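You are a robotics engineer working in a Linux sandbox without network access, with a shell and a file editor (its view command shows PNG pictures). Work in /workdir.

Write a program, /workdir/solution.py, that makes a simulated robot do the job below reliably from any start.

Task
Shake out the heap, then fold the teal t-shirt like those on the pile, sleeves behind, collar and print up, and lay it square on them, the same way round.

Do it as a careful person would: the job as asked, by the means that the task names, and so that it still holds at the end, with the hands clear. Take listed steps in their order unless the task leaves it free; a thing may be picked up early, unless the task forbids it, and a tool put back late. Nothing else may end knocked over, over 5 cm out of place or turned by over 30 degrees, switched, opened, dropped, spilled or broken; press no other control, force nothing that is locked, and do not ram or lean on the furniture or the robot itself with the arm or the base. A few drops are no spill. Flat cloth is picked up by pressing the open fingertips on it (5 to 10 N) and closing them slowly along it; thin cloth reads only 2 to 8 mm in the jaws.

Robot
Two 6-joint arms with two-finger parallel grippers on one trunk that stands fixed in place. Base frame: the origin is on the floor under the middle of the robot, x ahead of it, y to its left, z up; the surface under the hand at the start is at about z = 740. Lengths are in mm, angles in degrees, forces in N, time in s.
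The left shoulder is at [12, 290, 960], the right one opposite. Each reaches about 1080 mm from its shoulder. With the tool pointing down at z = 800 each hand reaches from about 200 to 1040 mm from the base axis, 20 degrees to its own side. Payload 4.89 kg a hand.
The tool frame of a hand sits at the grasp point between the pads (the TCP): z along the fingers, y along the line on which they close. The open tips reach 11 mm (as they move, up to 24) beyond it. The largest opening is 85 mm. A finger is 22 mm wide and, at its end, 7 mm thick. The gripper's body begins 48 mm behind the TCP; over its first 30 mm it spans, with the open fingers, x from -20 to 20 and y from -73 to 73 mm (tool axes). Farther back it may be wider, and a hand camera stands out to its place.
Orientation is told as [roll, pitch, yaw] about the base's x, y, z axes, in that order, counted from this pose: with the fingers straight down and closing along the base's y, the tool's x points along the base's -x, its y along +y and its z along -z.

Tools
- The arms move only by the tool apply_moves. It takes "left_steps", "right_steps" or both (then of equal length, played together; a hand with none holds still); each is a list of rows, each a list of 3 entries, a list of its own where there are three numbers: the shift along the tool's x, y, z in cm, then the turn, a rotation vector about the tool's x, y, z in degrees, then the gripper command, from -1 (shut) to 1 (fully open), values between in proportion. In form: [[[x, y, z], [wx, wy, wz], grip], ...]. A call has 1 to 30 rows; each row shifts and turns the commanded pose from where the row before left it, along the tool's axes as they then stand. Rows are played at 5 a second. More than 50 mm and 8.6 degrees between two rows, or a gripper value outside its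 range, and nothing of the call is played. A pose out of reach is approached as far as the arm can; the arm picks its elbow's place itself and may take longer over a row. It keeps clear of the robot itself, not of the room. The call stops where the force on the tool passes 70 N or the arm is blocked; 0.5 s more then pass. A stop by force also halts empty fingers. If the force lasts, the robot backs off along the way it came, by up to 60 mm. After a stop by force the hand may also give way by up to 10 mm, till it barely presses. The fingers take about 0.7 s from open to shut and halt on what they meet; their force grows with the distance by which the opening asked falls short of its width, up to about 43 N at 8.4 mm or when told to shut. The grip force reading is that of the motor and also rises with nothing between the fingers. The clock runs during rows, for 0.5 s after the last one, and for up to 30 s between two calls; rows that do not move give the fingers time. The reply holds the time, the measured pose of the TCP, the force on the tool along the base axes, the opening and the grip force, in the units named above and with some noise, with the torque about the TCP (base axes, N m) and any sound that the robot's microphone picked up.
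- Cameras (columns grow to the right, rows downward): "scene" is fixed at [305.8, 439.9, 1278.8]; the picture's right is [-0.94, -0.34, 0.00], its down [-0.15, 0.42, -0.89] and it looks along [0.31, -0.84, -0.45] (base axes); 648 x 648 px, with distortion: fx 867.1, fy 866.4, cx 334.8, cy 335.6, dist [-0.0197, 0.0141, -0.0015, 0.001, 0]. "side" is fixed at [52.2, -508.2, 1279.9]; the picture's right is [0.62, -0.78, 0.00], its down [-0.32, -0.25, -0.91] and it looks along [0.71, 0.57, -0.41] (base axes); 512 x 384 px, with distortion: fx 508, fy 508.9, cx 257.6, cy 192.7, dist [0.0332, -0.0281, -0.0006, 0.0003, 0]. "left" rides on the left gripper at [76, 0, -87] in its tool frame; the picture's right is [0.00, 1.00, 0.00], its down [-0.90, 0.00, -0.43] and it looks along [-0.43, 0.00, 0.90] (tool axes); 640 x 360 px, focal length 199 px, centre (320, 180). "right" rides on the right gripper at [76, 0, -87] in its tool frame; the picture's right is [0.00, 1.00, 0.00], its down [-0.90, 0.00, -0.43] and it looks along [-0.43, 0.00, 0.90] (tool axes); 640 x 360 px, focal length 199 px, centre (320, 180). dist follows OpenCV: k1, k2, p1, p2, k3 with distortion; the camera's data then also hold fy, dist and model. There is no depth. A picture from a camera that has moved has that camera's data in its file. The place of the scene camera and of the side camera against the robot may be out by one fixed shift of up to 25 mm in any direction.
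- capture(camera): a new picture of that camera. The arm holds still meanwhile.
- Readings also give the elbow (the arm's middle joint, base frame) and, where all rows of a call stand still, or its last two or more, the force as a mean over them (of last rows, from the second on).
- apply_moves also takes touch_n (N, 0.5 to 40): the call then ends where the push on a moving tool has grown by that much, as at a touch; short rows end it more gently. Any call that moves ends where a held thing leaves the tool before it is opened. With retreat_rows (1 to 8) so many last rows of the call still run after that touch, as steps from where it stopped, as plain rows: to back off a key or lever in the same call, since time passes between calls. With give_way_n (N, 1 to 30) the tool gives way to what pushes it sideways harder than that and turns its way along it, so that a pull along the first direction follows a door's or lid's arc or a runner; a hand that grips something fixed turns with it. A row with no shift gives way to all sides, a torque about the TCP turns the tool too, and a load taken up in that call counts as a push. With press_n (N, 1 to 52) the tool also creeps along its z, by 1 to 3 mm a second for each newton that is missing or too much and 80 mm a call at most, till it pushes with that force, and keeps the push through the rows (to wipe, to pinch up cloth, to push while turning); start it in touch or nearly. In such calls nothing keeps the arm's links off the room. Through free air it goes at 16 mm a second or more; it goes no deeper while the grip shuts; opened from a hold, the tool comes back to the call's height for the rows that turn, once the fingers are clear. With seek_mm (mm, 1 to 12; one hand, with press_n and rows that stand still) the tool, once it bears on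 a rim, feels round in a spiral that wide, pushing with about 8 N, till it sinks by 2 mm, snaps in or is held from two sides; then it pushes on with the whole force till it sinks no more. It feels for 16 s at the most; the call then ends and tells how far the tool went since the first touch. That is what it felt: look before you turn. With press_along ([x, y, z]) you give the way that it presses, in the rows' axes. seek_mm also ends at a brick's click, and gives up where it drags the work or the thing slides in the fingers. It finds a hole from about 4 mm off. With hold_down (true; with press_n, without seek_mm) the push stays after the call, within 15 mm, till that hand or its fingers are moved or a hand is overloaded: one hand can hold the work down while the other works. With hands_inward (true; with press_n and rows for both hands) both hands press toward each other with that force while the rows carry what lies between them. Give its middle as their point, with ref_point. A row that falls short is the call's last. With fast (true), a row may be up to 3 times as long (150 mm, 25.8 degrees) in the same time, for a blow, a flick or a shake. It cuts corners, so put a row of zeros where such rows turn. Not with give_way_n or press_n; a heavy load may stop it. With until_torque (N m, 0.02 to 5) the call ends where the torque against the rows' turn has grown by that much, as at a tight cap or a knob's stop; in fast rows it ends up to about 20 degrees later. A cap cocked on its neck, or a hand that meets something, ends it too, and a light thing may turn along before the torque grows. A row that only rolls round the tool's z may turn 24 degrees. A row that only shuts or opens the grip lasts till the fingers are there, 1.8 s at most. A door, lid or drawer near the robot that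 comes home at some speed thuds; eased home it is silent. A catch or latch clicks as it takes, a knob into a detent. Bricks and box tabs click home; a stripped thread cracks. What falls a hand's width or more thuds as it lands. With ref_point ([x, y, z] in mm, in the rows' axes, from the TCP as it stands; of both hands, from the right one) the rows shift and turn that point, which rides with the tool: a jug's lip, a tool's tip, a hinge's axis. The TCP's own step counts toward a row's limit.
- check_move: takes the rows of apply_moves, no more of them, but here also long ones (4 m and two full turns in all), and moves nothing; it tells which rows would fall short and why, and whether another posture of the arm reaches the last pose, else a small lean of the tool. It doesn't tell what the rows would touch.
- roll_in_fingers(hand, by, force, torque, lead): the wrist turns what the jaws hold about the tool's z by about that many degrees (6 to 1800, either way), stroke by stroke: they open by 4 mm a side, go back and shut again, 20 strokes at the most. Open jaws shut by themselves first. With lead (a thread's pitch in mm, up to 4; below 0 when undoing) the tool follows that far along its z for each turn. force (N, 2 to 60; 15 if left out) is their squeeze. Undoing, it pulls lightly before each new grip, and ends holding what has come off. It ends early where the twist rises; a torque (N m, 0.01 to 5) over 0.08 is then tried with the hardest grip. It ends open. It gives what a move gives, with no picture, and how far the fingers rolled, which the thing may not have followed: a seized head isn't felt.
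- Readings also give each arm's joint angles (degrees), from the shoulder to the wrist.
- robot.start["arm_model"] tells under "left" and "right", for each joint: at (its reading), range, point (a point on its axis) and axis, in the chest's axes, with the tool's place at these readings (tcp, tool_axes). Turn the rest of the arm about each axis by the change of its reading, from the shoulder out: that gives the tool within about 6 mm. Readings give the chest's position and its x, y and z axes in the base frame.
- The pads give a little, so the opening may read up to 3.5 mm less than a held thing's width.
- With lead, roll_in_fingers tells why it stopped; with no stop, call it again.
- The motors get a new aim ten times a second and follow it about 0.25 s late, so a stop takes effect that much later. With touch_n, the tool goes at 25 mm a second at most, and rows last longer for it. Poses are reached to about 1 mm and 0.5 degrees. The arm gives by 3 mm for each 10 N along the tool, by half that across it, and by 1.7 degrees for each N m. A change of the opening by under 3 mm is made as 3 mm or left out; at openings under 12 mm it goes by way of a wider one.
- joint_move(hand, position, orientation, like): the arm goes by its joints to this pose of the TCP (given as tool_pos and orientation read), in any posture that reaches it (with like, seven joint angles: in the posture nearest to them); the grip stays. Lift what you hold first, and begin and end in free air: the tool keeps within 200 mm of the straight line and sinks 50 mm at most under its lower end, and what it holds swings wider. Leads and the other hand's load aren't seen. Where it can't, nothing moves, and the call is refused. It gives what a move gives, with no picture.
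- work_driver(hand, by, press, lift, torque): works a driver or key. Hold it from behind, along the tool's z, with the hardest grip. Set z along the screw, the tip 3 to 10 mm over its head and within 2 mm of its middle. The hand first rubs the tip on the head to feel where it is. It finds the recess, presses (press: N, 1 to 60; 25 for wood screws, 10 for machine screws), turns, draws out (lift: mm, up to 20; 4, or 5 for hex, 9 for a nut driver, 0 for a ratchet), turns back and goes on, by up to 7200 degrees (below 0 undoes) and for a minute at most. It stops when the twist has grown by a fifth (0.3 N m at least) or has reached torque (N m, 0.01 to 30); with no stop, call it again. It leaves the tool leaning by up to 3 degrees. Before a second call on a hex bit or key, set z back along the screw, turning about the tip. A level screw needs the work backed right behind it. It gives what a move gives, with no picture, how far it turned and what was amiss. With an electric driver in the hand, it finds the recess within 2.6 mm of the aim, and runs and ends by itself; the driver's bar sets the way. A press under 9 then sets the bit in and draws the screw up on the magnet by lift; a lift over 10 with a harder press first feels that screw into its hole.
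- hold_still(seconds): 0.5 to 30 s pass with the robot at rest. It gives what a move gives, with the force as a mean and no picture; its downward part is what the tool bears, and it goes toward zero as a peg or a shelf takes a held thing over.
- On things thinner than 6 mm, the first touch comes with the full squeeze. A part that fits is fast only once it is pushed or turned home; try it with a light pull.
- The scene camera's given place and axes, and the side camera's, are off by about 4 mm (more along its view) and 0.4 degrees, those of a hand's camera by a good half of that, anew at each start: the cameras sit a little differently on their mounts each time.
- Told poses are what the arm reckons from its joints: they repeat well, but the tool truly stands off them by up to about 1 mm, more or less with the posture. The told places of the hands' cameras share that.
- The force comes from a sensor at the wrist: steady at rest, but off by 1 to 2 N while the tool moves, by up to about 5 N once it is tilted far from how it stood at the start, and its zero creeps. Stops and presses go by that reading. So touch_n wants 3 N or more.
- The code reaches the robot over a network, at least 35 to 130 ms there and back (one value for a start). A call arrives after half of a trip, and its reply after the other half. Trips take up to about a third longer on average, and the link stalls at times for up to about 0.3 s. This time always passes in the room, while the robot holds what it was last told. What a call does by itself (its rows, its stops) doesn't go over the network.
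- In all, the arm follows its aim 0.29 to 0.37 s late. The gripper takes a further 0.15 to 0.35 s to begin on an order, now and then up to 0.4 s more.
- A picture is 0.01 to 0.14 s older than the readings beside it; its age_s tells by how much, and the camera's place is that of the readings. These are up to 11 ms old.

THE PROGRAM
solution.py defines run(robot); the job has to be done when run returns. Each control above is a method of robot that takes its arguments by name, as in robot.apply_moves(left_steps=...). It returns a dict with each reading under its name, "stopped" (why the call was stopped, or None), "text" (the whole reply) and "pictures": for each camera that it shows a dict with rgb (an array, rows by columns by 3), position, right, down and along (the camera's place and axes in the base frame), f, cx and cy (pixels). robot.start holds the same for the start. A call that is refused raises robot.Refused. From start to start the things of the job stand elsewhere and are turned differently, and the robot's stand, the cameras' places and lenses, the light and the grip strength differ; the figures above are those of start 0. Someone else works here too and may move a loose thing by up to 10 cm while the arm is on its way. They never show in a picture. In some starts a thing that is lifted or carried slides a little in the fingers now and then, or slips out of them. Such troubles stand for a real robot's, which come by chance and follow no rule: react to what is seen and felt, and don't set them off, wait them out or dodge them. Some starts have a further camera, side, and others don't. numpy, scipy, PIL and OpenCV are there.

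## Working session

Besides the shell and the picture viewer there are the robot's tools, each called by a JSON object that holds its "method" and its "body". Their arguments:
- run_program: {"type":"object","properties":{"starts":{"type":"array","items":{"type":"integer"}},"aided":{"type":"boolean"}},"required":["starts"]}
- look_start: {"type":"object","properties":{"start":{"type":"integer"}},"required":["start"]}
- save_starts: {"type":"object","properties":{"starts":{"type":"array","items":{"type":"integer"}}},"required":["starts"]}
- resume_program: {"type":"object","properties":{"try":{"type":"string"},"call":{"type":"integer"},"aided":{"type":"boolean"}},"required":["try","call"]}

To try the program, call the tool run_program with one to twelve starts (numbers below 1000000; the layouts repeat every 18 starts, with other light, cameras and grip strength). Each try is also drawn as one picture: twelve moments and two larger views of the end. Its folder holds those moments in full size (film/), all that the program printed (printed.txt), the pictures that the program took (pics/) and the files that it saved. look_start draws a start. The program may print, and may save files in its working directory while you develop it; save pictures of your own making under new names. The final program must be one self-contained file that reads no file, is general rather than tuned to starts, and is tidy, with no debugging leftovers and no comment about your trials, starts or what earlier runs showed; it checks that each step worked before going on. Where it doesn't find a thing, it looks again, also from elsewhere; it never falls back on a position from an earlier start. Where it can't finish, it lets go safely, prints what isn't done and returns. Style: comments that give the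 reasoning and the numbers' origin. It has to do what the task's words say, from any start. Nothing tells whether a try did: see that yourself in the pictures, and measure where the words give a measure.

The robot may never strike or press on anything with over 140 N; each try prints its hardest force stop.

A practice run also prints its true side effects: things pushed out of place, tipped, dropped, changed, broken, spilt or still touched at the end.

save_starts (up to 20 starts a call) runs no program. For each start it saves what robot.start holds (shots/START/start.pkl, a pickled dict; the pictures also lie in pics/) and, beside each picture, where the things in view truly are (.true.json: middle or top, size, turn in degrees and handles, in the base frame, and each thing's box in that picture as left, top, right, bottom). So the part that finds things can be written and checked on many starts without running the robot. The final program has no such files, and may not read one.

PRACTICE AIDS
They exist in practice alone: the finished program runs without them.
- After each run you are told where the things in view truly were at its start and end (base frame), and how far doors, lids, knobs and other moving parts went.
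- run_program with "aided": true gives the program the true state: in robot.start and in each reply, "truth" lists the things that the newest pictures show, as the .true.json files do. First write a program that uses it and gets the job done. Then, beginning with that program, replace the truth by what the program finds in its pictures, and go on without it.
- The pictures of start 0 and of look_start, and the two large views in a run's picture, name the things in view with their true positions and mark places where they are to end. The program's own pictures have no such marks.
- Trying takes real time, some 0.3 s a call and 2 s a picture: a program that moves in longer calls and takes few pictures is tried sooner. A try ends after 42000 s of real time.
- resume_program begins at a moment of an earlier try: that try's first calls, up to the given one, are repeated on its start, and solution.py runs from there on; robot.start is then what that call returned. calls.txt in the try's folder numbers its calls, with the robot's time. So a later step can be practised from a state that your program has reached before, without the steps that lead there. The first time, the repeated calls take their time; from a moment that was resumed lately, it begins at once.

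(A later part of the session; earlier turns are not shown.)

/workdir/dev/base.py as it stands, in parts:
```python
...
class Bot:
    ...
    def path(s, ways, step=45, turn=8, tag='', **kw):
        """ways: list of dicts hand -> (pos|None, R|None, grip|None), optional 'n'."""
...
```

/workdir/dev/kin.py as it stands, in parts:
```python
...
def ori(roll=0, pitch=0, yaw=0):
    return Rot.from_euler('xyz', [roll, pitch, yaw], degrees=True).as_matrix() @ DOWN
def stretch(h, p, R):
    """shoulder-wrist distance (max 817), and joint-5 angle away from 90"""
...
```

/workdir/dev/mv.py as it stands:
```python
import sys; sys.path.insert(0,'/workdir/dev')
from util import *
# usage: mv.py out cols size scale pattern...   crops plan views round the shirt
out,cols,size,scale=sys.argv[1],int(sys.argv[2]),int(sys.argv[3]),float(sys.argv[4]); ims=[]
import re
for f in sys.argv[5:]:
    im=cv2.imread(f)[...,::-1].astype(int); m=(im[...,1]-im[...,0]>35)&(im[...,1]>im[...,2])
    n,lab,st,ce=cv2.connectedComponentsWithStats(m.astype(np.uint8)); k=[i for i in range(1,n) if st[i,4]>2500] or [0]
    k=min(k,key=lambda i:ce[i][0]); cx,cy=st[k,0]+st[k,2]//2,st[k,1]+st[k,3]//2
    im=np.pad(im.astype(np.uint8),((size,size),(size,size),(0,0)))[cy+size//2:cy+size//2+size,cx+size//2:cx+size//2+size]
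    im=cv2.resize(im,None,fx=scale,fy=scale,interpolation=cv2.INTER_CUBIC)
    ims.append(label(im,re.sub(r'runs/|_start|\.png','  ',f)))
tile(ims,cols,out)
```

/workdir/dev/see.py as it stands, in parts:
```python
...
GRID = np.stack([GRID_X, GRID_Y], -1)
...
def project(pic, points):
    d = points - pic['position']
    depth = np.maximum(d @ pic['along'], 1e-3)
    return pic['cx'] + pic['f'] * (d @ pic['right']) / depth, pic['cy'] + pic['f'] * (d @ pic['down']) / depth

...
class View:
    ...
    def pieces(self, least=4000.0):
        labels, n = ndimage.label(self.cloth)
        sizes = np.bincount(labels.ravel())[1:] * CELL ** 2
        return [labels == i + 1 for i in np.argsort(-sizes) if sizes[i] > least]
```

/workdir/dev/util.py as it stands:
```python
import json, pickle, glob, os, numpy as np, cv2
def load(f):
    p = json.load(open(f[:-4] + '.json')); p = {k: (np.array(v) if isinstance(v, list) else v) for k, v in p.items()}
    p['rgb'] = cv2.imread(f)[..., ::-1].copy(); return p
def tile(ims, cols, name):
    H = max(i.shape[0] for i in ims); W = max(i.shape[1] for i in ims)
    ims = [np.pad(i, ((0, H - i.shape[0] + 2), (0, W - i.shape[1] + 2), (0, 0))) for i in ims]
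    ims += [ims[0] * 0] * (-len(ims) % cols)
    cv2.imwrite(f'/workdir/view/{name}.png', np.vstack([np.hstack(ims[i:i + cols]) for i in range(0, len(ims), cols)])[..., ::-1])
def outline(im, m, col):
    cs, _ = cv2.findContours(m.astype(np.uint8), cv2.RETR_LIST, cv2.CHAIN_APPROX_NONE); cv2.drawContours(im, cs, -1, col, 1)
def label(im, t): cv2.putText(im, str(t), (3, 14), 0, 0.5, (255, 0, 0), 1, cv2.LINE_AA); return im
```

View /workdir/view/a.png

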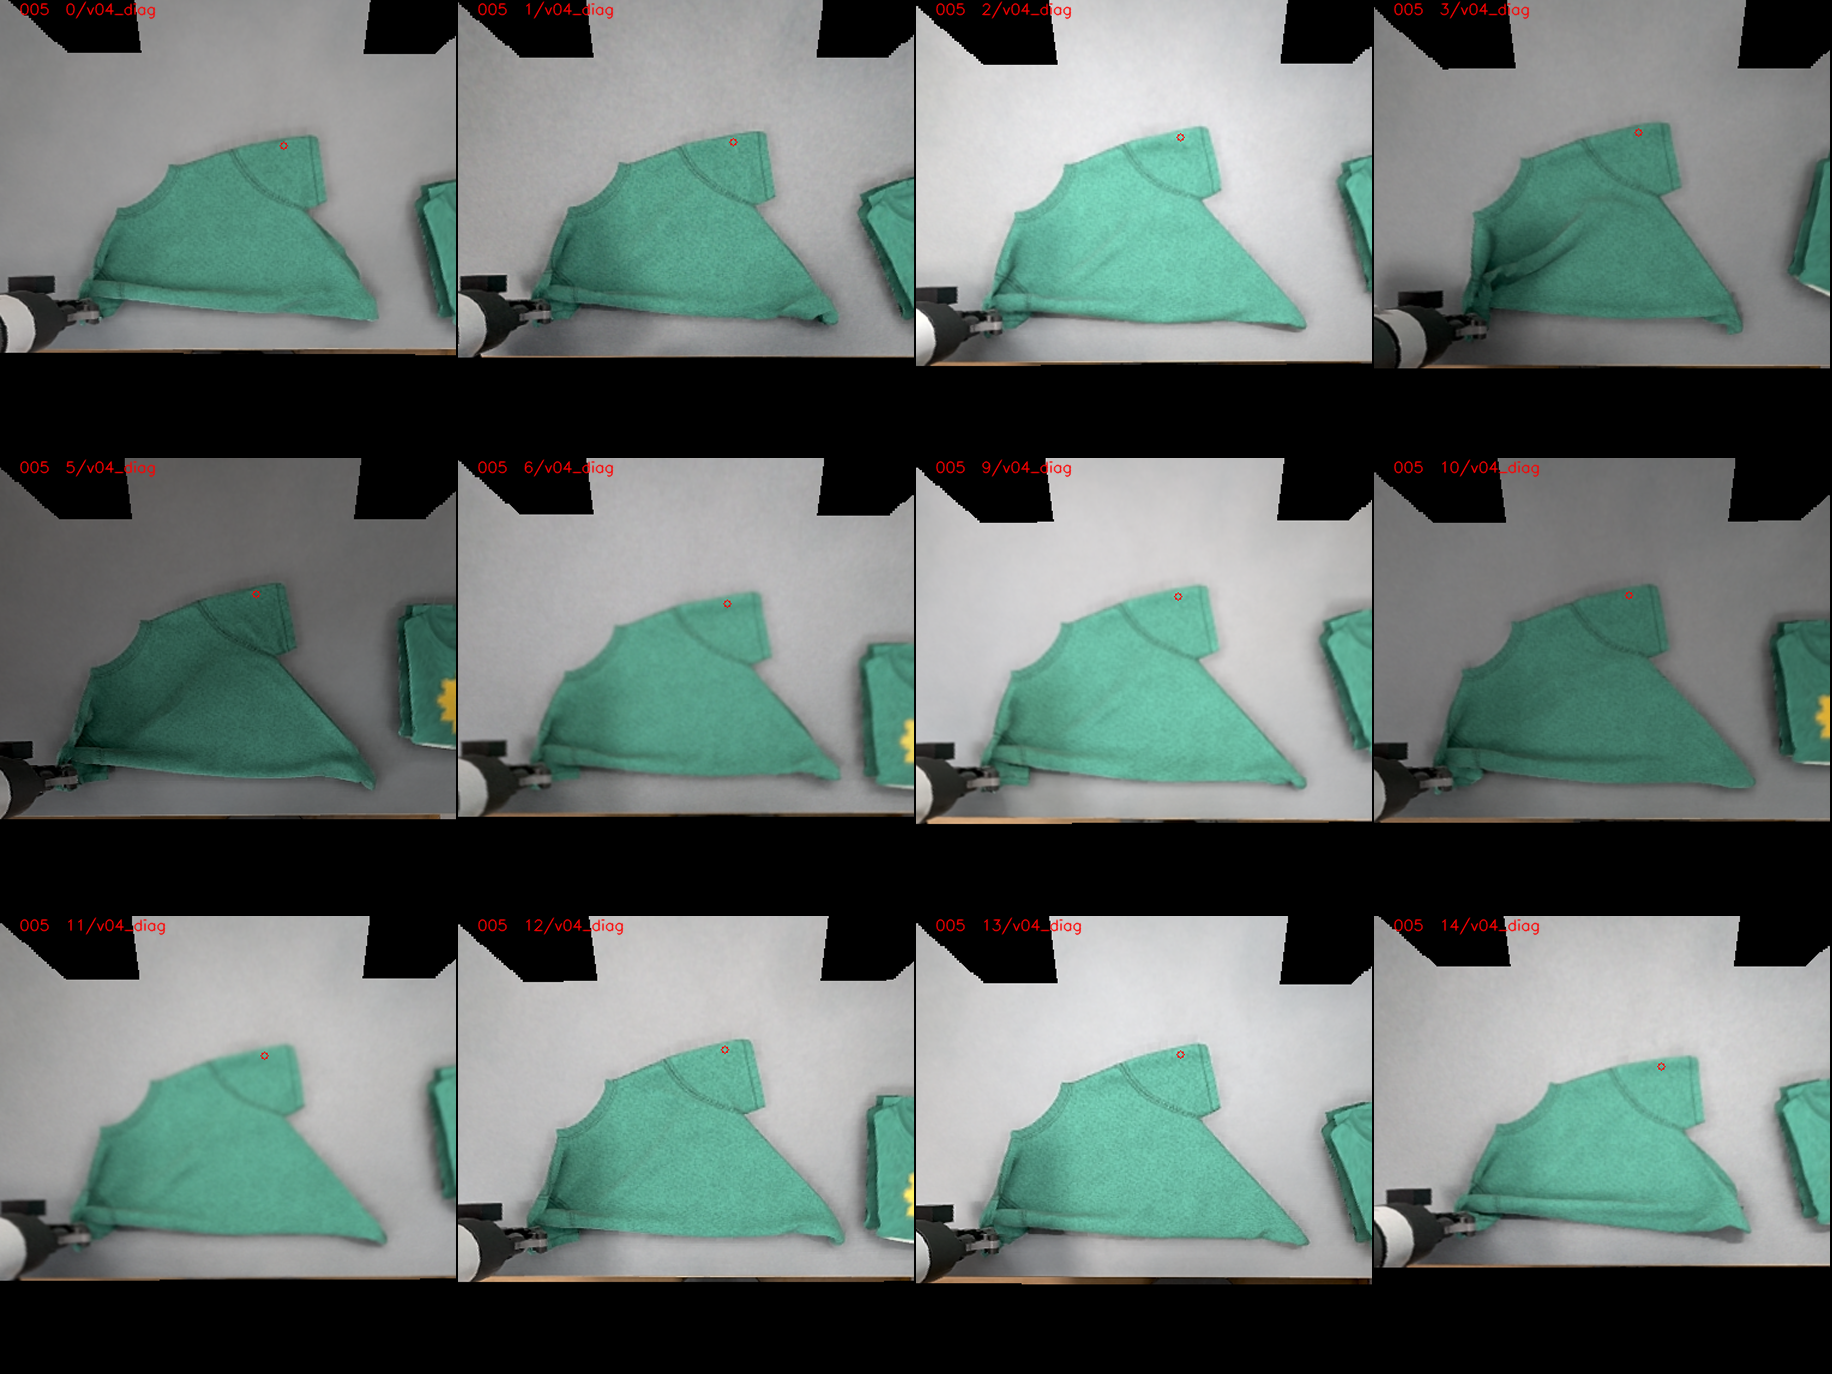

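View /workdir/view/b.png

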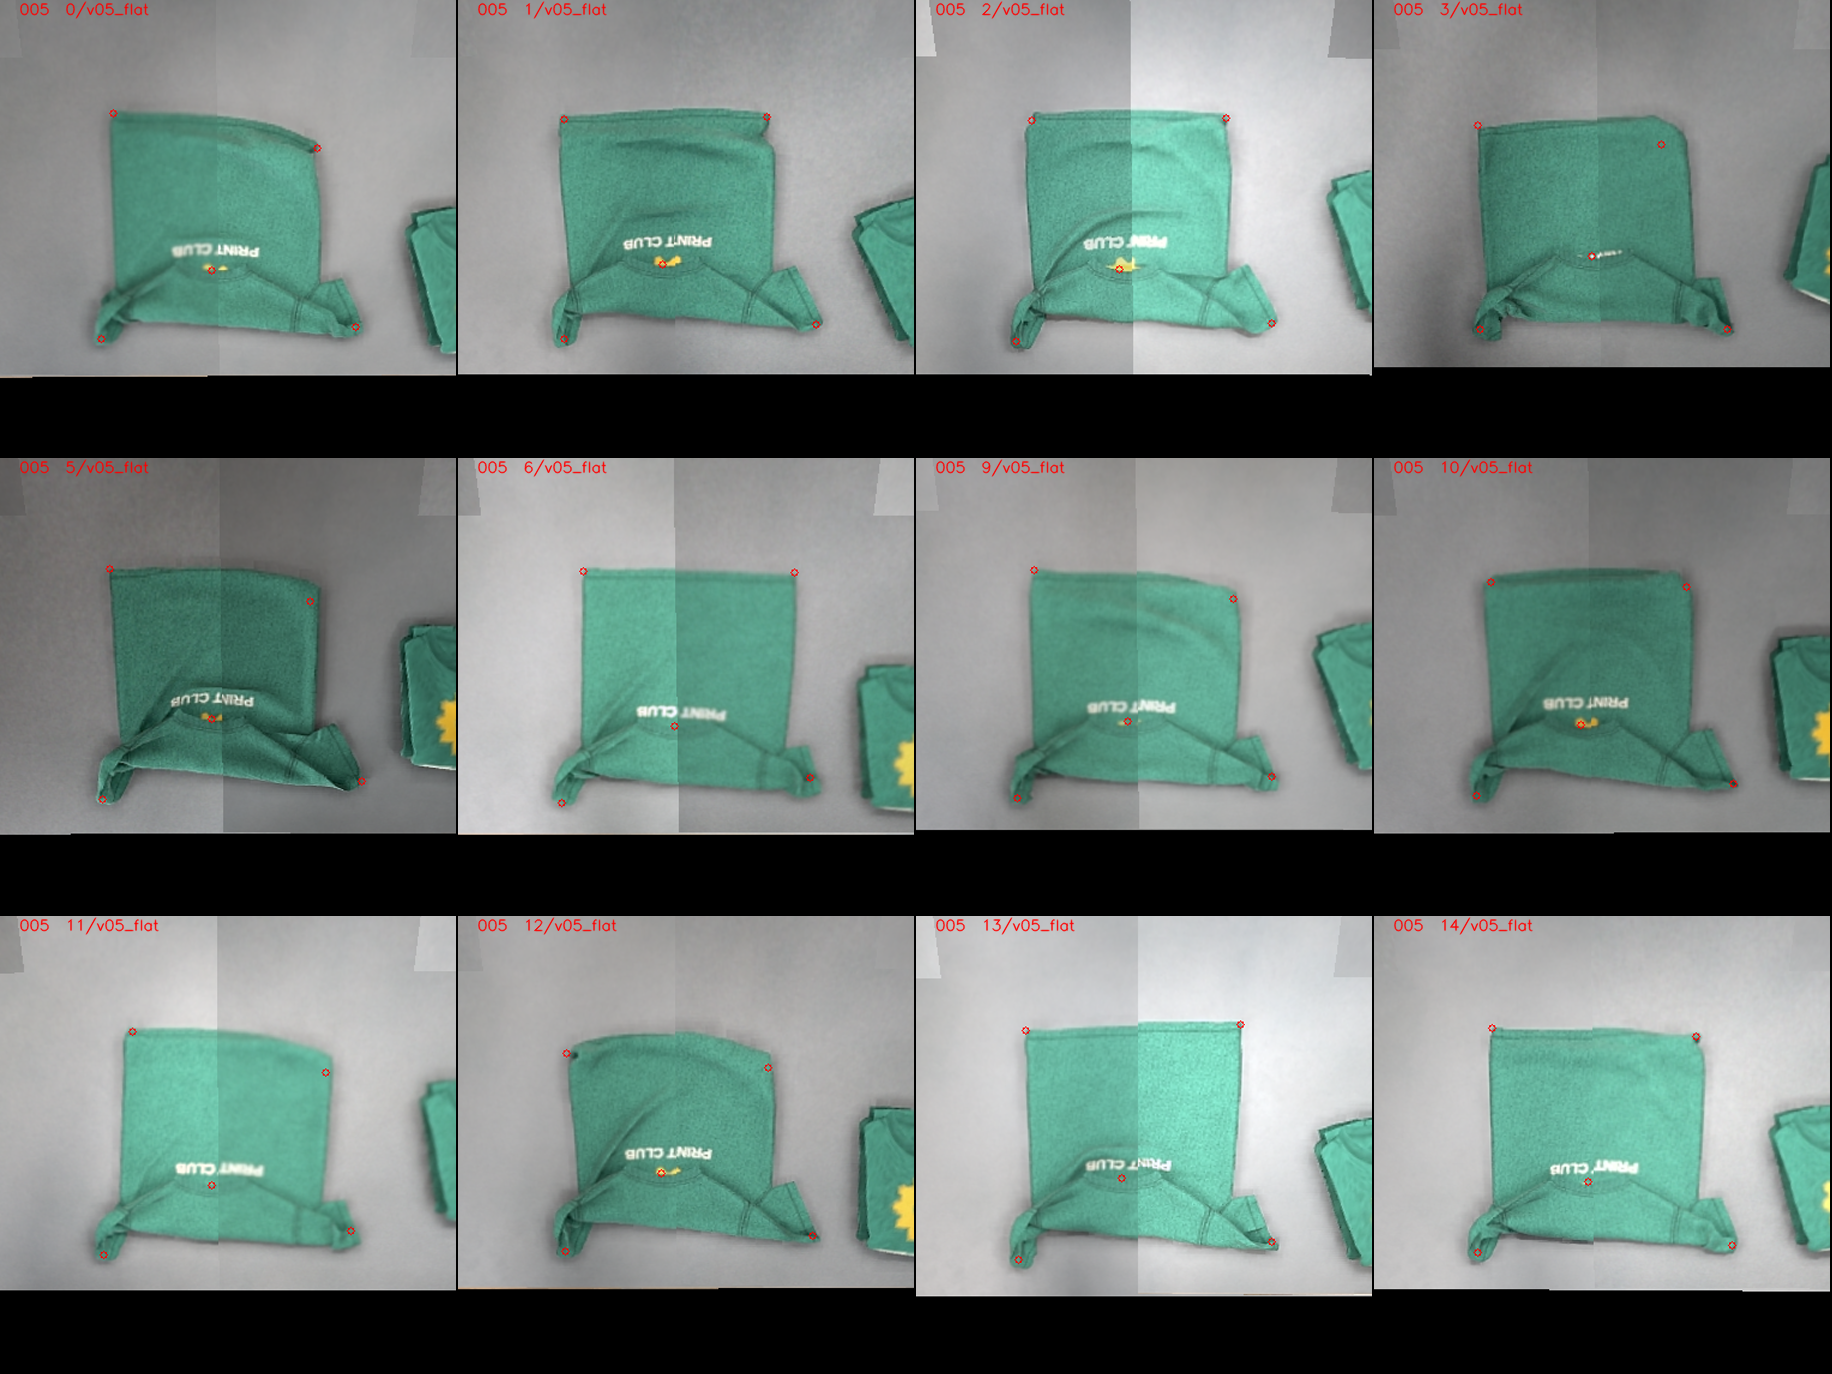

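```bash
cd /workdir; grep -h "pic right" runs/005_start{13,2,9,10,0}/log.txt | sed -n '1,30p' | cut -c1-200; cat > dev/t3.py <<'E'
import sys; sys.path.insert(0,'/workdir/dev')
from util import *; exec(open('/workdir/dev/see.py').read())
ims=[]
for s in (13,2,10,9):
    fs=sorted(glob.glob(f'runs/005_start{s}/pics/*_right.png')); p=load(fs[-3])
    v=View([p],743); m=v.pieces()[0]; c=GRID[m].mean(0)
    X,Y=np.meshgrid(np.arange(c[0]+230,c[0]-170,-.5),np.arange(c[1]+290,c[1]-330,-.5),indexing='ij')
    u,w=project(p,np.dstack([X,Y,X*0+743])); im=cv2.remap(p['rgb'],u.astype('f4'),w.astype('f4'),cv2.INTER_CUBIC)
    ims.append(im); print(s,X[0,0],Y[0,0])
tile(ims[:1],1,'a')
E
python3 dev/t3.py
```

```text
  pic right t=1.4 [[[688, -54, 741], [636, -7, 741], [657, 110, 741], [693, 32, 741]], [678, 23, 816]] 0.17 842.0
  pic right t=21.4 [[[653, 16, 742], [624, 264, 742], [576, 529, 771], [702, 127, 749]], [651, 357, 777]] 0.4 803.0
  pic right t=29.8 [[[761, -122, 1084], [798, 101, 869], [756, 378, 1086], [843, 48, 789]], [855, 292, 923]] 0.19 1106.0
  pic right t=38.2 [[[448, -145, 742], [676, 103, 741], [436, 378, 771], [776, 42, 748]], [661, 299, 742]] 0.59 790.0
  pic right t=46.2 [[[800, -29, 788], [826, 313, 816], [796, 322, 1174], [829, -90, 1174]], [907, 158, 1105]] 0.22 1196.0
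  pic right t=54.6 [[[841, -42, 742], [830, 315, 752], [449, 328, 750], [478, -94, 756]], [584, 156, 749]] 0.71 784.0
  pic right t=1.4 [[[576, -79, 741], [523, -34, 741], [541, 84, 741], [579, 7, 741]], [564, -3, 816]] 0.17 843.0
  pic right t=24.4 [[[476, -102, 742], [481, 120, 742], [432, 402, 767], [564, -19, 752]], [474, 216, 770]] 0.4 790.0
  pic right t=33.4 [[[624, -243, 1079], [659, -37, 877], [613, 248, 1082], [698, -87, 780]], [722, 155, 927]] 0.2 1102.0
  pic right t=43.0 [[[302, -261, 742], [505, -34, 742], [294, 247, 767], [634, -93, 744]], [518, 163, 742]] 0.6 787.0
  pic right t=51.9 [[[720, -154, 784], [755, 175, 820], [655, 194, 1171], [684, -231, 1166]], [747, 21, 1097]] 0.19 1191.0
  pic right t=61.8 [[[675, -154, 742], [672, 170, 743], [303, 195, 750], [334, -230, 755]], [423, 23, 747]] 0.7 785.0
  pic right t=1.2 [[[580, 43, 741], [517, 71, 741], [501, 190, 741], [559, 126, 741]], [547, 112, 816]] 0.17 843.0
  pic right t=20.7 [[[505, -32, 742], [457, 171, 742], [430, 483, 754], [551, 61, 747]], [492, 301, 770]] 0.39 800.0
  pic right t=30.6 [[[613, -168, 1084], [666, 49, 871], [609, 331, 1069], [733, -4, 792]], [725, 242, 933]] 0.23 1104.0
  pic right t=38.8 [[[298, -189, 743], [515, 51, 742], [289, 333, 754], [629, -9, 748]], [514, 251, 742]] 0.61 789.0
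  pic right t=51.1 [[[679, -79, 787], [720, 256, 816], [648, 276, 1160], [685, -124, 1148]], [752, 102, 1108]] 0.2 1195.0
  pic right t=60.6 [[[629, -81, 741], [677, 253, 742], [295, 280, 741], [331, -145, 758]], [424, 97, 746]] 0.69 784.0
  pic right t=1.3 [[[629, 81, 741], [567, 112, 741], [556, 231, 741], [611, 165, 741]], [599, 152, 816]] 0.17 843.0
  pic right t=19.6 [[[506, 0, 742], [528, 210, 742], [480, 492, 766], [585, 72, 748]], [631, 339, 742]] 0.44 788.0
  pic right t=28.8 [[[675, -148, 1077], [686, 55, 871], [662, 336, 1080], [742, 11, 774]], [766, 254, 916]] 0.19 1102.0
  pic right t=37.5 [[[360, -173, 742], [557, 52, 742], [343, 336, 765], [681, 0, 745]], [565, 256, 742]] 0.61 787.0
  pic right t=49.4 [[[695, -51, 785], [713, 274, 816], [702, 289, 1171], [727, -140, 1171]], [789, 118, 1098]] 0.2 1193.0
  pic right t=58.2 [[[699, -62, 742], [708, 263, 742], [353, 288, 750], [373, -140, 758]], [470, 114, 748]] 0.7 783.0
  pic right t=1.3 [[[684, -138, 741], [620, -110, 741], [603, 9, 741], [662, -54, 741]], [651, -69, 816]] 0.17 842.0
  pic right t=19.8 [[[541, -52, 742], [588, 153, 743], [535, 399, 769], [645, -17, 749]], [687, 248, 742]] 0.39 789.0
  pic right t=32.3 [[[747, -220, 1047], [753, -44, 858], [716, 226, 1082], [788, -131, 815]], [806, 128, 923]] 0.18 1108.0
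  pic right t=41.0 [[[437, -223, 748], [643, -40, 741], [395, 226, 769], [695, -135, 747]], [599, 131, 742]] 0.54 789.0
  pic right t=49.4 [[[773, -152, 788], [862, 168, 821], [757, 193, 1172], [774, -210, 1152]], [832, 16, 1097]] 0.17 1193.0
  pic right t=59.3 [[[722, -165, 742], [779, 175, 754], [403, 196, 751], [424, -228, 761]], [518, 11, 746]] 0.7 782.0
13 811.8869439179396 437.911472850931
2 666.9992593141249 309.9523738982298
10 709.0437486441535 397.96897823414565
9 660.2490347490348 390.3823878823879
```

View /workdir/view/a.png

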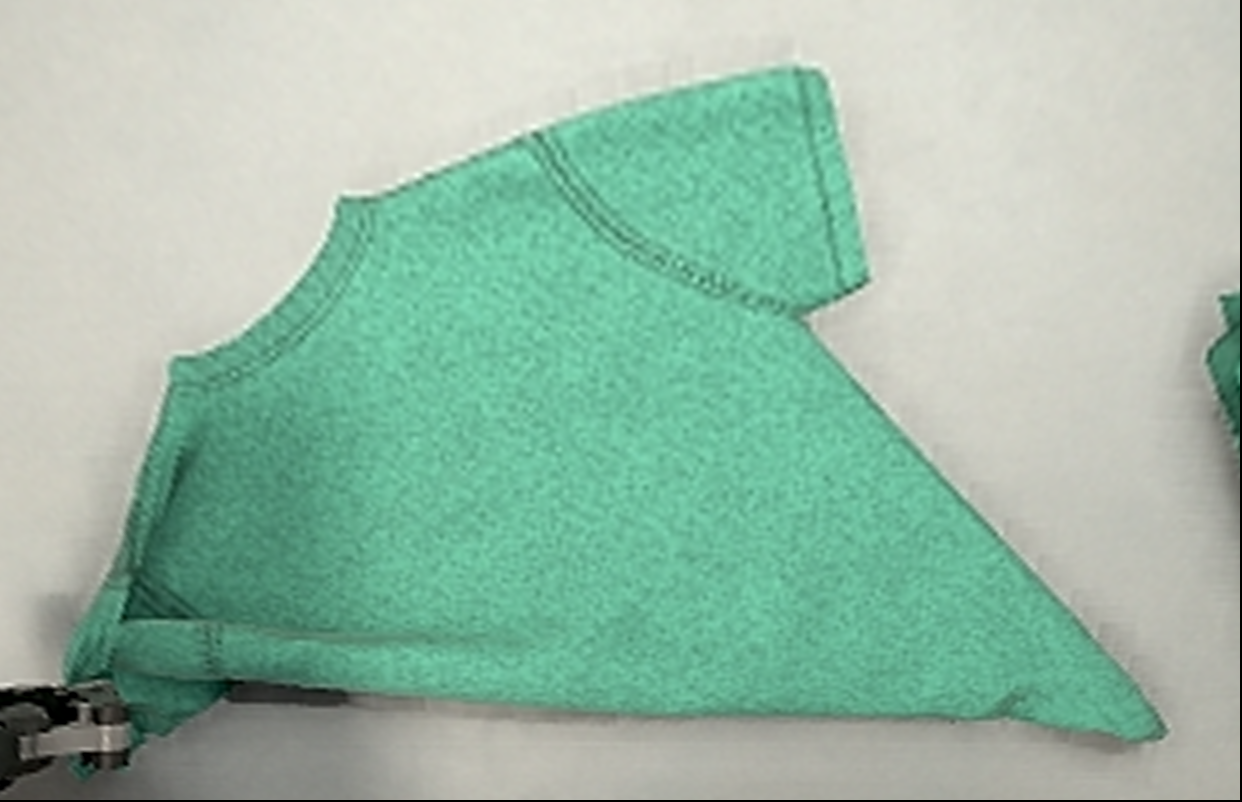

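```bash
cd /workdir; python3 dev/mv.py a 6 170 1.8 runs/005_start{0,1,2,3,5,6,9,10,11,12,13,14}/v02_heap.png; python3 dev/mv.py b 4 380 1.0 runs/005_start{0,1,2,3,5,6,9,10,11,12,13,14}/v03_strip.png
```

```text
(no output)
```

View /workdir/view/a.png

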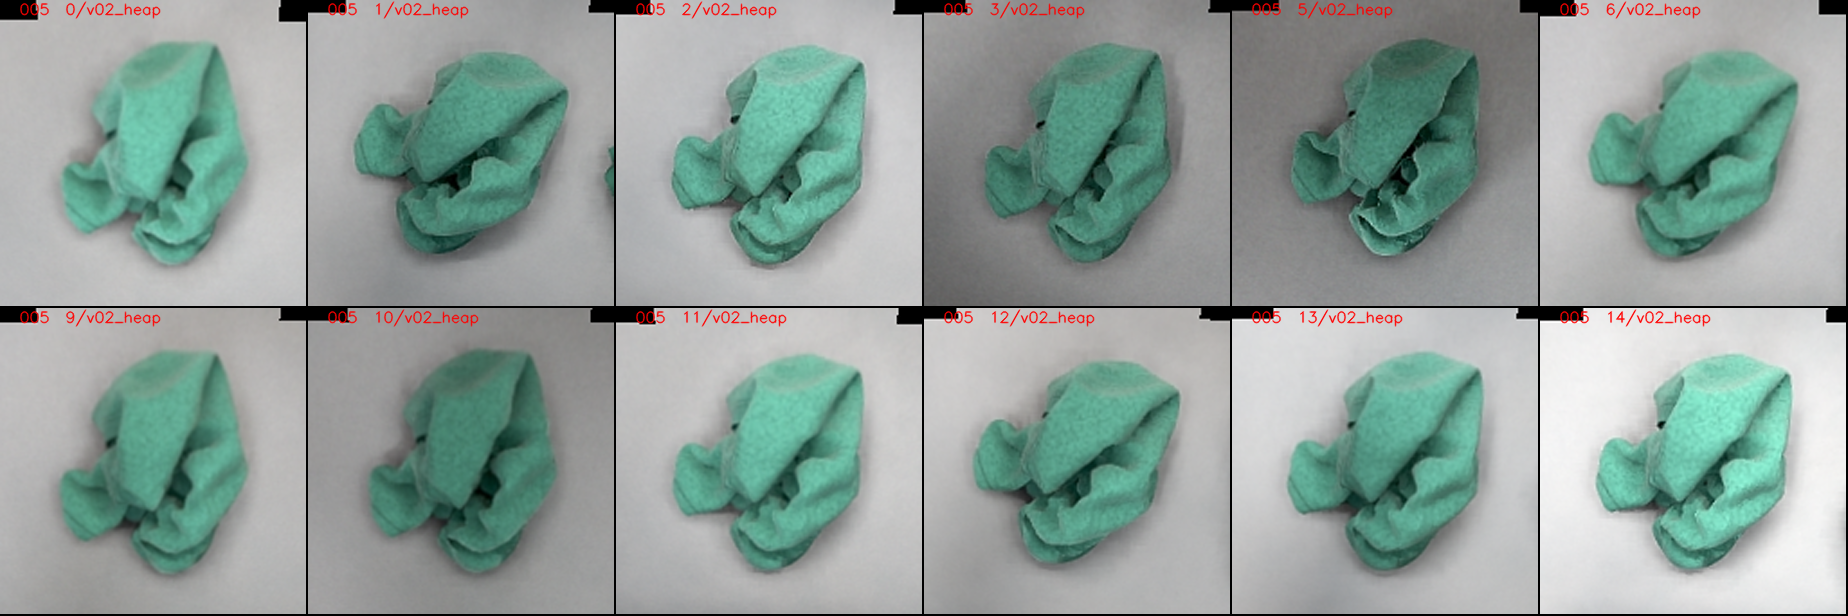

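View /workdir/view/b.png

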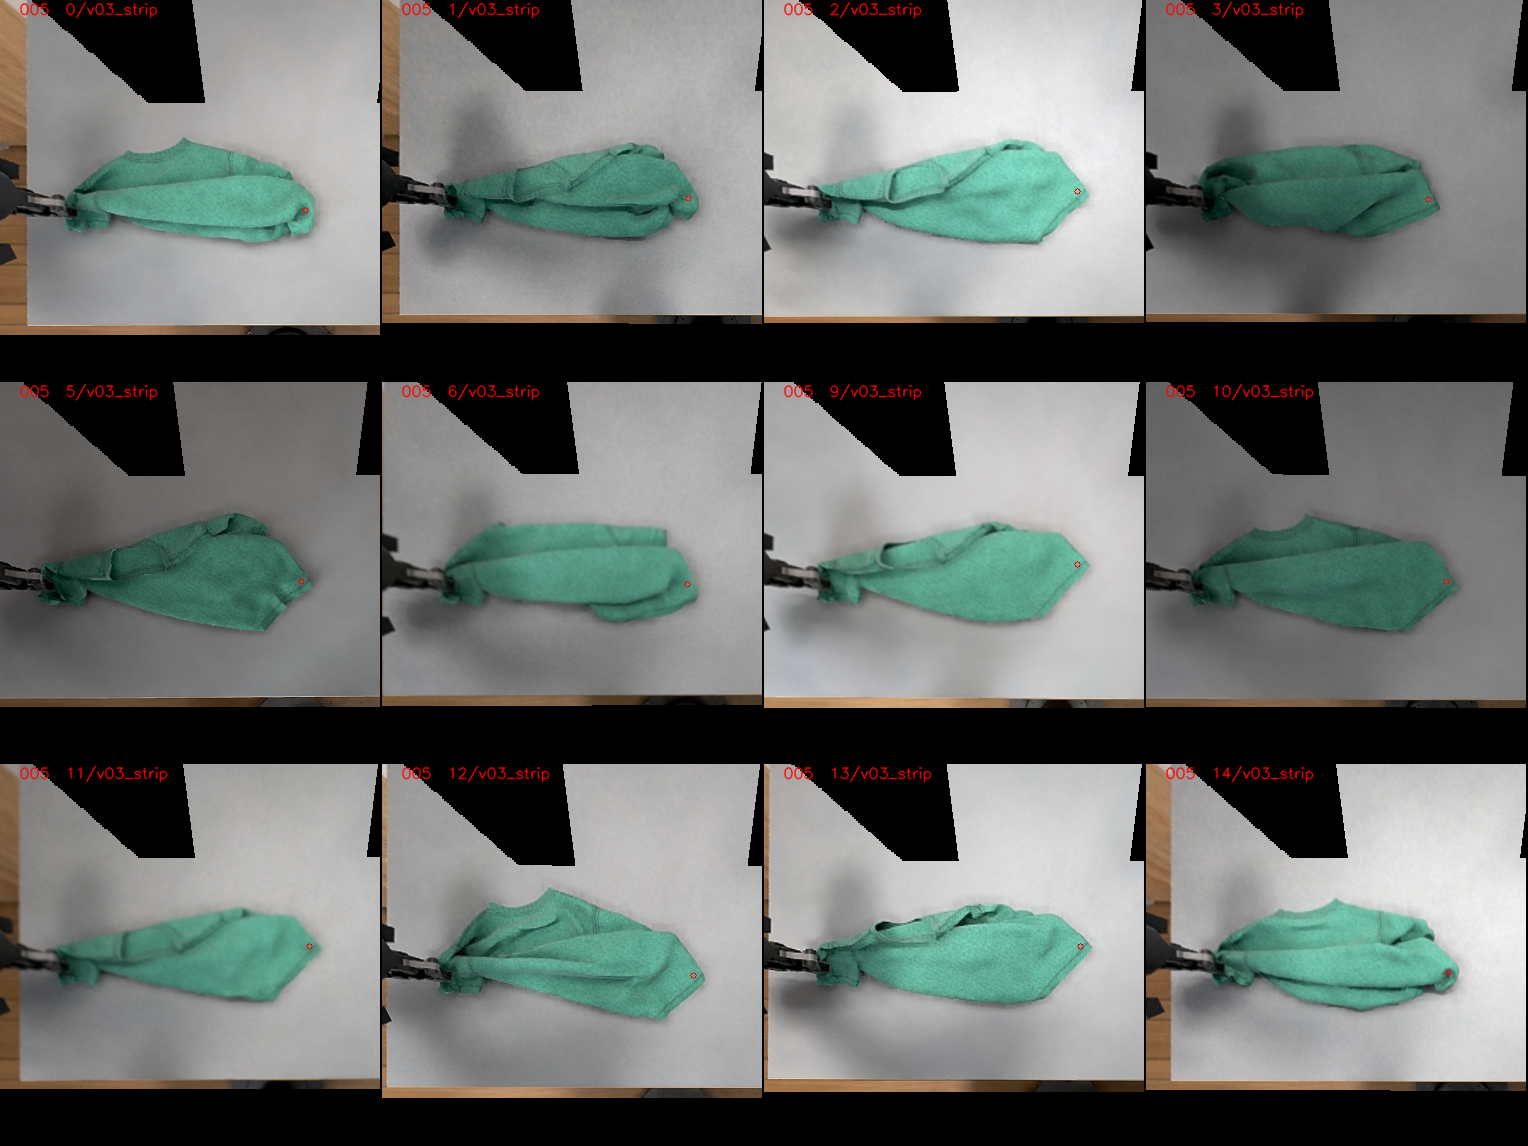

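```bash
cd /workdir; cat dev/kin.py; cat runs/005_start13/calls.txt | cut -c1-150 | head -50; python3 - <<'E'
import json
print(json.dumps(json.load(open('/workdir/shots/0/pics/000_right.true.json')))[:2500])
E
```

```text
import numpy as np
from scipy.spatial.transform import Rotation as Rot
DOWN = np.diag([-1.0, 1.0, -1.0])
def ori(roll=0, pitch=0, yaw=0):
    return Rot.from_euler('xyz', [roll, pitch, yaw], degrees=True).as_matrix() @ DOWN
def stretch(h, p, R):
    """shoulder-wrist distance (max 817), and joint-5 angle away from 90"""
    sg = 1 if h == 'left' else -1
    a = R[:, 2]; W = np.array(p, float) - 242 * a - [60, sg * 420, 960]
    r = np.hypot(W[0], W[1]); 
    th = np.arctan2(W[1], W[0]) + sg * np.arcsin(min(1, 134 / r))
    e = np.array([np.cos(th), np.sin(th), 0]); n = np.array([-np.sin(th), np.cos(th), 0])
    ax = np.cross(a, n); s5 = np.linalg.norm(ax); ax /= s5
    P = W - 100 * ax
    return np.hypot(P @ e, P[2]), np.degrees(np.arcsin(a @ n))
if __name__ == '__main__':
    print(stretch('right', [599.4, -55.3, 1334.6], ori()))
    print(stretch('left', [552.0, 96.6, 1065.9], ori()))
    for pit in (0,-30,-60,-90):
        print(pit,[ [int(stretch('left',[x,y,z],ori(0,pit,0))[0]) for z in (1300,1400,1500,1600)] for x,y in ((600,0),(600,200),(750,200),(500,200))])
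    for p in ([780,-420,790],[780,-310,790],[560,-420,790]):
        print(p,[int(stretch('left',p,ori(0,pit,-48))[0]) for pit in (0,-30,-45,-60,-80)])
1 1.4 s apply_moves
2 1.4 s capture
3 1.5 s capture
4 4.0 s apply_moves
5 4.1 s capture
6 7.9 s apply_moves
7 11.5 s apply_moves
8 13.8 s apply_moves
9 15.8 s apply_moves
10 19.6 s apply_moves
11 21.4 s apply_moves
12 21.5 s capture
13 23.9 s apply_moves
14 27.7 s apply_moves
15 29.8 s apply_moves
16 29.9 s capture
17 29.9 s capture
18 31.9 s apply_moves
19 34.6 s apply_moves
20 36.2 s apply_moves
21 38.2 s apply_moves
22 38.2 s capture
23 41.1 s apply_moves
24 43.3 s apply_moves
25 46.2 s apply_moves
26 46.2 s capture
27 46.3 s capture
28 48.3 s apply_moves
29 50.6 s apply_moves
30 52.2 s apply_moves
31 54.6 s apply_moves
32 54.6 s capture
33 54.7 s capture
34 55.0 s capture
{"time_s": 0.0, "things": [{"name": "teal t-shirt", "centre": [637.0, -92.0, 775.0], "corners": [[520.0, -113.0, 743.0], [720.0, -149.0, 799.0], [726.0, -54.0, 770.0], [571.0, 12.0, 745.0]], "top_z": 842.0, "own_corners": [[684.0, -138.0, 741.0], [620.0, -110.0, 741.0], [603.0, 9.0, 741.0], [662.0, -54.0, 741.0]], "lies_open": 0.17, "neck": [651.0, -69.0, 816.0], "box": [396, 132, 484, 232]}, {"name": "folded teal t-shirt", "centre": [505.0, -430.0, 771.0], "size": [215.0, 244.0, 21.0], "yaw": -80.0, "tilt": 0, "foot_top_z": [761.0, 781.0], "box": [197, 53, 331, 187]}, {"name": "folded teal t-shirt", "centre": [517.0, -418.0, 750.0], "size": [215.0, 244.0, 21.0], "yaw": -83.0, "tilt": 0, "foot_top_z": [738.0, 762.0], "box": [307, 59, 333, 178]}]}
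```

View /workdir/runs/005_start13/v01_survey.png

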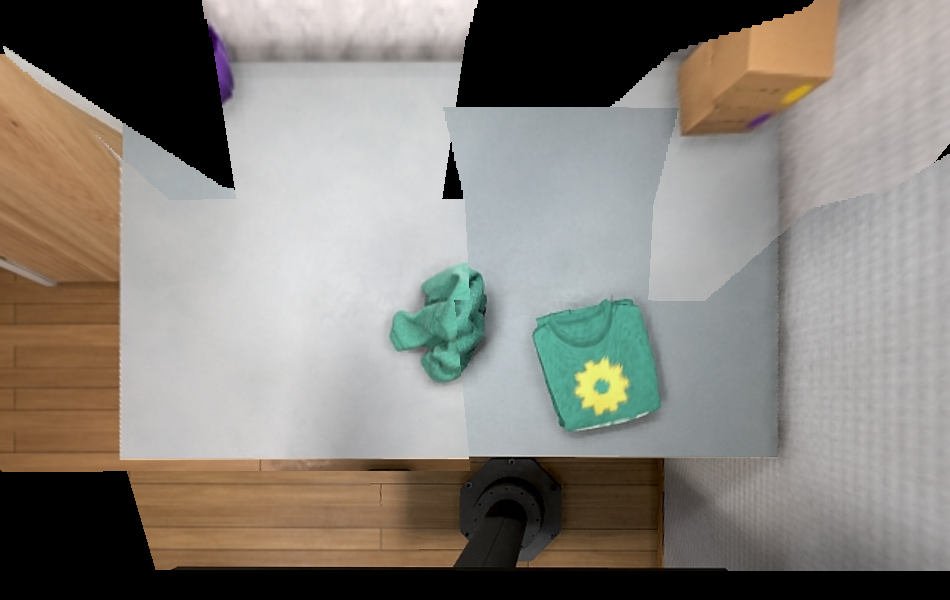

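```bash
cd /workdir; cat >> dev/kin.py <<'E'

def links(h, p, R):
    """capsules (a, b, r) of one arm for TCP p and tool axes R"""
    sg = 1 if h == 'left' else -1
    B = np.array([60, sg * 420, 960.]); a = R[:, 2]; W = np.array(p, float) - 242 * a - B
    r = np.hypot(W[0], W[1]); th = np.arctan2(W[1], W[0]) + sg * np.arcsin(min(1, 134 / r))
    e = np.array([np.cos(th), np.sin(th), 0]); n = np.array([-np.sin(th), np.cos(th), 0]); z = np.array([0, 0, 1.])
    ax = np.cross(a, n); ax /= np.linalg.norm(ax)
    P = W - 100 * ax; Q = P + sg * 134 * n
    d = min(np.linalg.norm(Q), 816.9); al = np.arctan2(Q[2], Q @ e) + np.arccos((425 ** 2 + d * d - 392 ** 2) / (2 * 425 * d))
    E = 425 * (np.cos(al) * e + np.sin(al) * z); o = -sg * 138 * n
    p = np.array(p, float)
    return [(B + o, B + E + o, 55), (B + E + o, B + E, 60), (B + E, B + Q, 42), (B + Q + sg * 20 * n, B + P, 42), (B + P - 20 * ax, B + W, 42), (B + W - 20 * a, p - 90 * a, 42),
            (p - 65 * a - 40 * R[:, 1], p - 65 * a + 40 * R[:, 1], 22), (p - 60 * a, p + 12 * a, 22), (p - 87 * a + 76 * R[:, 0], p - 100 * a, 25)]
NAMES = 'upper elbow fore w1 w2 w3 body fingers cam'.split()
T = np.linspace(0, 1, 12)[:, None]
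def clearance(L, Rr):
    A = links('left', *L); Bq = links('right', *Rr); best = (1e9,)
    for i, (a, b, r) in enumerate(A):
        pa = a + T * (b - a)
        for j, (c, d, s) in enumerate(Bq):
            dist = np.linalg.norm(pa[:, None] - (c + T * (d - c))[None], axis=-1).min() - r - s
            if dist < best[0]: best = (round(dist), NAMES[i], NAMES[j])
    return best
E
cat > dev/t4.py <<'E'
import sys,json; sys.path.insert(0,'/workdir/dev')
from kin import *
print(links('left',[552.0, 96.6, 1065.9],ori())[2][0], links('right',[508.7, -334.8, 1065.9],ori())[2][0])
def U(d): return np.array([np.cos(np.radians(d)),np.sin(np.radians(d)),0])
def tipped(t,d): return Rot.from_rotvec(U(t-90)*d,degrees=True).as_matrix()
for n in range(18):
    T_=json.load(open(f'/workdir/shots/{n}/pics/000_right.true.json'))['things']
    p=[t for t in T_ if t['name'].startswith('folded')]
    if not p: 
        import glob
        for f in glob.glob(f'/workdir/shots/{n}/pics/*.true.json'):
            p=[t for t in json.load(open(f))['things'] if t['name'].startswith('folded')]
            if p: break
    if not p: print(n,'none'); continue
    p=max(p,key=lambda t:t['centre'][2]); c=np.array(p['centre']); c[2]=0; v=U(p['yaw']+90); u=U(p['yaw']+180)
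    out=[]
    for vv,z in ((130,1030),(-105,800)):
        tip=c+vv*v+75*u+[0,0,z]; h=np.degrees(np.arctan2(tip[1]-420,tip[0]-60))
        s=[stretch('left',tip-24*(tipped(h+5,l)@ori())[:,2],tipped(h+5,l)@ori())[0] for l in range(0,100,2)]
        ok=[2*i for i,x in enumerate(s) if x<805]
        out.append((np.round(tip[:2]).tolist(),ok[0] if ok else f'short {min(s)-805:.0f}'))
    print(n,c[:2],p['yaw']+90,out)
# side fold clearance
for x0,cy in ((250,150),(250,0),(400,0),(400,100),(500,0)):
  for ln,lf in ((0,0),(20,0),(30,0),(40,0),(20,20),(30,20),(40,20),(30,35)):
    res=[]
    for uh,us in ((163,228),(43,-22)):
        RL=tipped(-90,lf)@ori(yaw=-90); RR=tipped(90,ln)@ori(yaw=90)
        tl=np.array([x0+466,cy+uh,742]); tr=np.array([x0+160,cy+us,742])
        res.append((clearance((tl-24*RL[:,2],RL),(tr-24*RR[:,2],RR)),int(stretch('left',tl-24*RL[:,2],RL)[0]),int(stretch('right',tr-24*RR[:,2],RR)[0])))
    print(x0,cy,'near',ln,'far',lf,res)
E
python3 dev/t4.py
```

```text
[ 141.92253221  389.91969368 1375.94335418] [  12.02534423 -414.69501381 1382.25026883]
0 [ 505. -430.] 10.0 [([620.0, -334.0], 20), ([389.0, -374.0], 0)]
1 [ 428. -237.] 22.0 [([520.0, -119.0], 0), ([303.0, -207.0], 0)]
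2 [ 474. -446.] 14.0 [([582.0, -342.0], 16), ([354.0, -399.0], 0)]
3 [ 457. -426.] -17.0 [([603.0, -392.0], 28), ([379.0, -324.0], 0)]
4 [ 664. -522.] 10.0 [([779.0, -426.0], 'short 14'), ([548.0, -466.0], 24)]
5 [ 617. -282.] -1.0 [([748.0, -209.0], 18), ([513.0, -205.0], 0)]
6 [ 499. -291.] 0.0 [([629.0, -216.0], 4), ([394.0, -216.0], 0)]
7 [ 525. -284.] -15.0 [([670.0, -245.0], 12), ([443.0, -184.0], 0)]
8 [ 438. -255.] -22.0 [([587.0, -234.0], 0), ([369.0, -146.0], 0)]
9 [ 478. -337.] 17.0 [([580.0, -227.0], 0), ([356.0, -296.0], 0)]
10 [ 499. -312.] 3.0 [([625.0, -230.0], 4), ([390.0, -243.0], 0)]
11 [ 478. -449.] 6.0 [([599.0, -361.0], 22), ([366.0, -385.0], 0)]
12 [ 563. -320.] -3.0 [([697.0, -252.0], 16), ([462.0, -240.0], 0)]
13 [ 570. -289.] 16.0 [([674.0, -181.0], 4), ([448.0, -246.0], 0)]
14 [ 486. -269.] 13.0 [([596.0, -167.0], 0), ([367.0, -220.0], 0)]
15 [ 422. -386.] 1.0 [([551.0, -309.0], 8), ([316.0, -313.0], 0)]
16 [ 565. -291.] 30.0 [([640.0, -161.0], 0), ([437.0, -279.0], 0)]
17 [ 666. -290.] 8.0 [([784.0, -198.0], 22), ([552.0, -230.0], 0)]
250 150 near 0 far 0 [((58, 'fore', 'w3'), 553, 762), ((120, 'w2', 'w2'), 583, 538)]
250 150 near 20 far 0 [((104, 'w2', 'w3'), 553, 681), ((167, 'w2', 'w3'), 583, 462)]
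250 150 near 30 far 0 [((116, 'w2', 'w3'), 553, 649), ((193, 'w2', 'w3'), 583, 431)]
250 150 near 40 far 0 [((136, 'w2', 'w3'), 553, 625), ((214, 'body', 'body'), 583, 409)]
250 150 near 20 far 20 [((123, 'upper', 'w3'), 543, 681), ((214, 'w2', 'w3'), 557, 462)]
250 150 near 30 far 20 [((146, 'upper', 'w3'), 543, 649), ((222, 'body', 'body'), 557, 431)]
250 150 near 40 far 20 [((169, 'w2', 'w3'), 543, 625), ((229, 'body', 'body'), 557, 409)]
250 150 near 30 far 35 [((138, 'upper', 'w3'), 545, 649), ((233, 'body', 'body'), 546, 431)]
250 0 near 0 far 0 [((93, 'fore', 'w3'), 593, 626), ((136, 'w2', 'w3'), 646, 415)]
250 0 near 20 far 0 [((111, 'w2', 'w3'), 593, 547), ((187, 'w2', 'w3'), 646, 347)]
250 0 near 30 far 0 [((127, 'w2', 'w3'), 593, 515), ((207, 'body', 'body'), 646, 319)]
250 0 near 40 far 0 [((149, 'w2', 'w3'), 593, 492), ((214, 'body', 'body'), 646, 299)]
250 0 near 20 far 20 [((135, 'w2', 'w3'), 564, 547), ((215, 'body', 'body'), 603, 347)]
250 0 near 30 far 20 [((156, 'w2', 'w3'), 564, 515), ((222, 'body', 'body'), 603, 319)]
250 0 near 40 far 20 [((178, 'w2', 'w3'), 564, 492), ((229, 'body', 'body'), 603, 299)]
250 0 near 30 far 35 [((176, 'w2', 'w3'), 550, 515), ((233, 'body', 'body'), 580, 319)]
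400 0 near 0 far 0 [((49, 'fore', 'w3'), 736, 709), ((131, 'w2', 'w2'), 781, 527)]
400 0 near 20 far 0 [((109, 'w2', 'w2'), 736, 638), ((181, 'w2', 'w3'), 781, 472)]
400 0 near 30 far 0 [((125, 'w2', 'w3'), 736, 610), ((206, 'w2', 'w3'), 781, 450)]
400 0 near 40 far 0 [((147, 'w2', 'w3'), 736, 589), ((214, 'body', 'body'), 781, 434)]
400 0 near 20 far 20 [((134, 'w2', 'w3'), 712, 638), ((215, 'body', 'body'), 745, 472)]
400 0 near 30 far 20 [((156, 'w2', 'w3'), 712, 610), ((222, 'body', 'body'), 745, 450)]
400 0 near 40 far 20 [((177, 'w2', 'w3'), 712, 589), ((229, 'body', 'body'), 745, 434)]
400 0 near 30 far 35 [((177, 'w2', 'w3'), 701, 610), ((233, 'body', 'body'), 726, 450)]
400 100 near 0 far 0 [((26, 'fore', 'w3'), 711, 791), ((122, 'w2', 'w2'), 743, 594)]
400 100 near 20 far 0 [((105, 'w2', 'w3'), 711, 717), ((170, 'w2', 'w3'), 743, 532)]
400 100 near 30 far 0 [((118, 'w2', 'w2'), 711, 688), ((196, 'w2', 'w3'), 743, 507)]
400 100 near 40 far 0 [((140, 'w2', 'w3'), 711, 666), ((214, 'body', 'body'), 743, 488)]
400 100 near 20 far 20 [((128, 'w2', 'w3'), 698, 717), ((215, 'body', 'body'), 716, 532)]
400 100 near 30 far 20 [((150, 'w2', 'w3'), 698, 688), ((222, 'body', 'body'), 716, 507)]
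400 100 near 40 far 20 [((172, 'w2', 'w3'), 698, 666), ((229, 'body', 'body'), 716, 488)]
400 100 near 30 far 35 [((172, 'elbow', 'w3'), 695, 688), ((233, 'body', 'body'), 704, 507)]
500 0 near 0 far 0 [((27, 'fore', 'w3'), 833, 774), ((129, 'w2', 'w3'), 873, 609)]
500 0 near 20 far 0 [((84, 'elbow', 'w2'), 833, 709), ((178, 'w2', 'w3'), 873, 561)]
500 0 near 30 far 0 [((118, 'elbow', 'w2'), 833, 683), ((204, 'w2', 'w3'), 873, 542)]
500 0 near 40 far 0 [((146, 'w2', 'w3'), 833, 663), ((214, 'body', 'body'), 873, 528)]
500 0 near 20 far 20 [((113, 'elbow', 'w2'), 811, 709), ((215, 'body', 'body'), 841, 561)]
500 0 near 30 far 20 [((150, 'elbow', 'w2'), 811, 683), ((222, 'body', 'body'), 841, 542)]
500 0 near 40 far 20 [((177, 'w2', 'w3'), 811, 663), ((229, 'body', 'body'), 841, 528)]
500 0 near 30 far 35 [((171, 'elbow', 'w3'), 802, 683), ((233, 'body', 'body'), 823, 542)]
```

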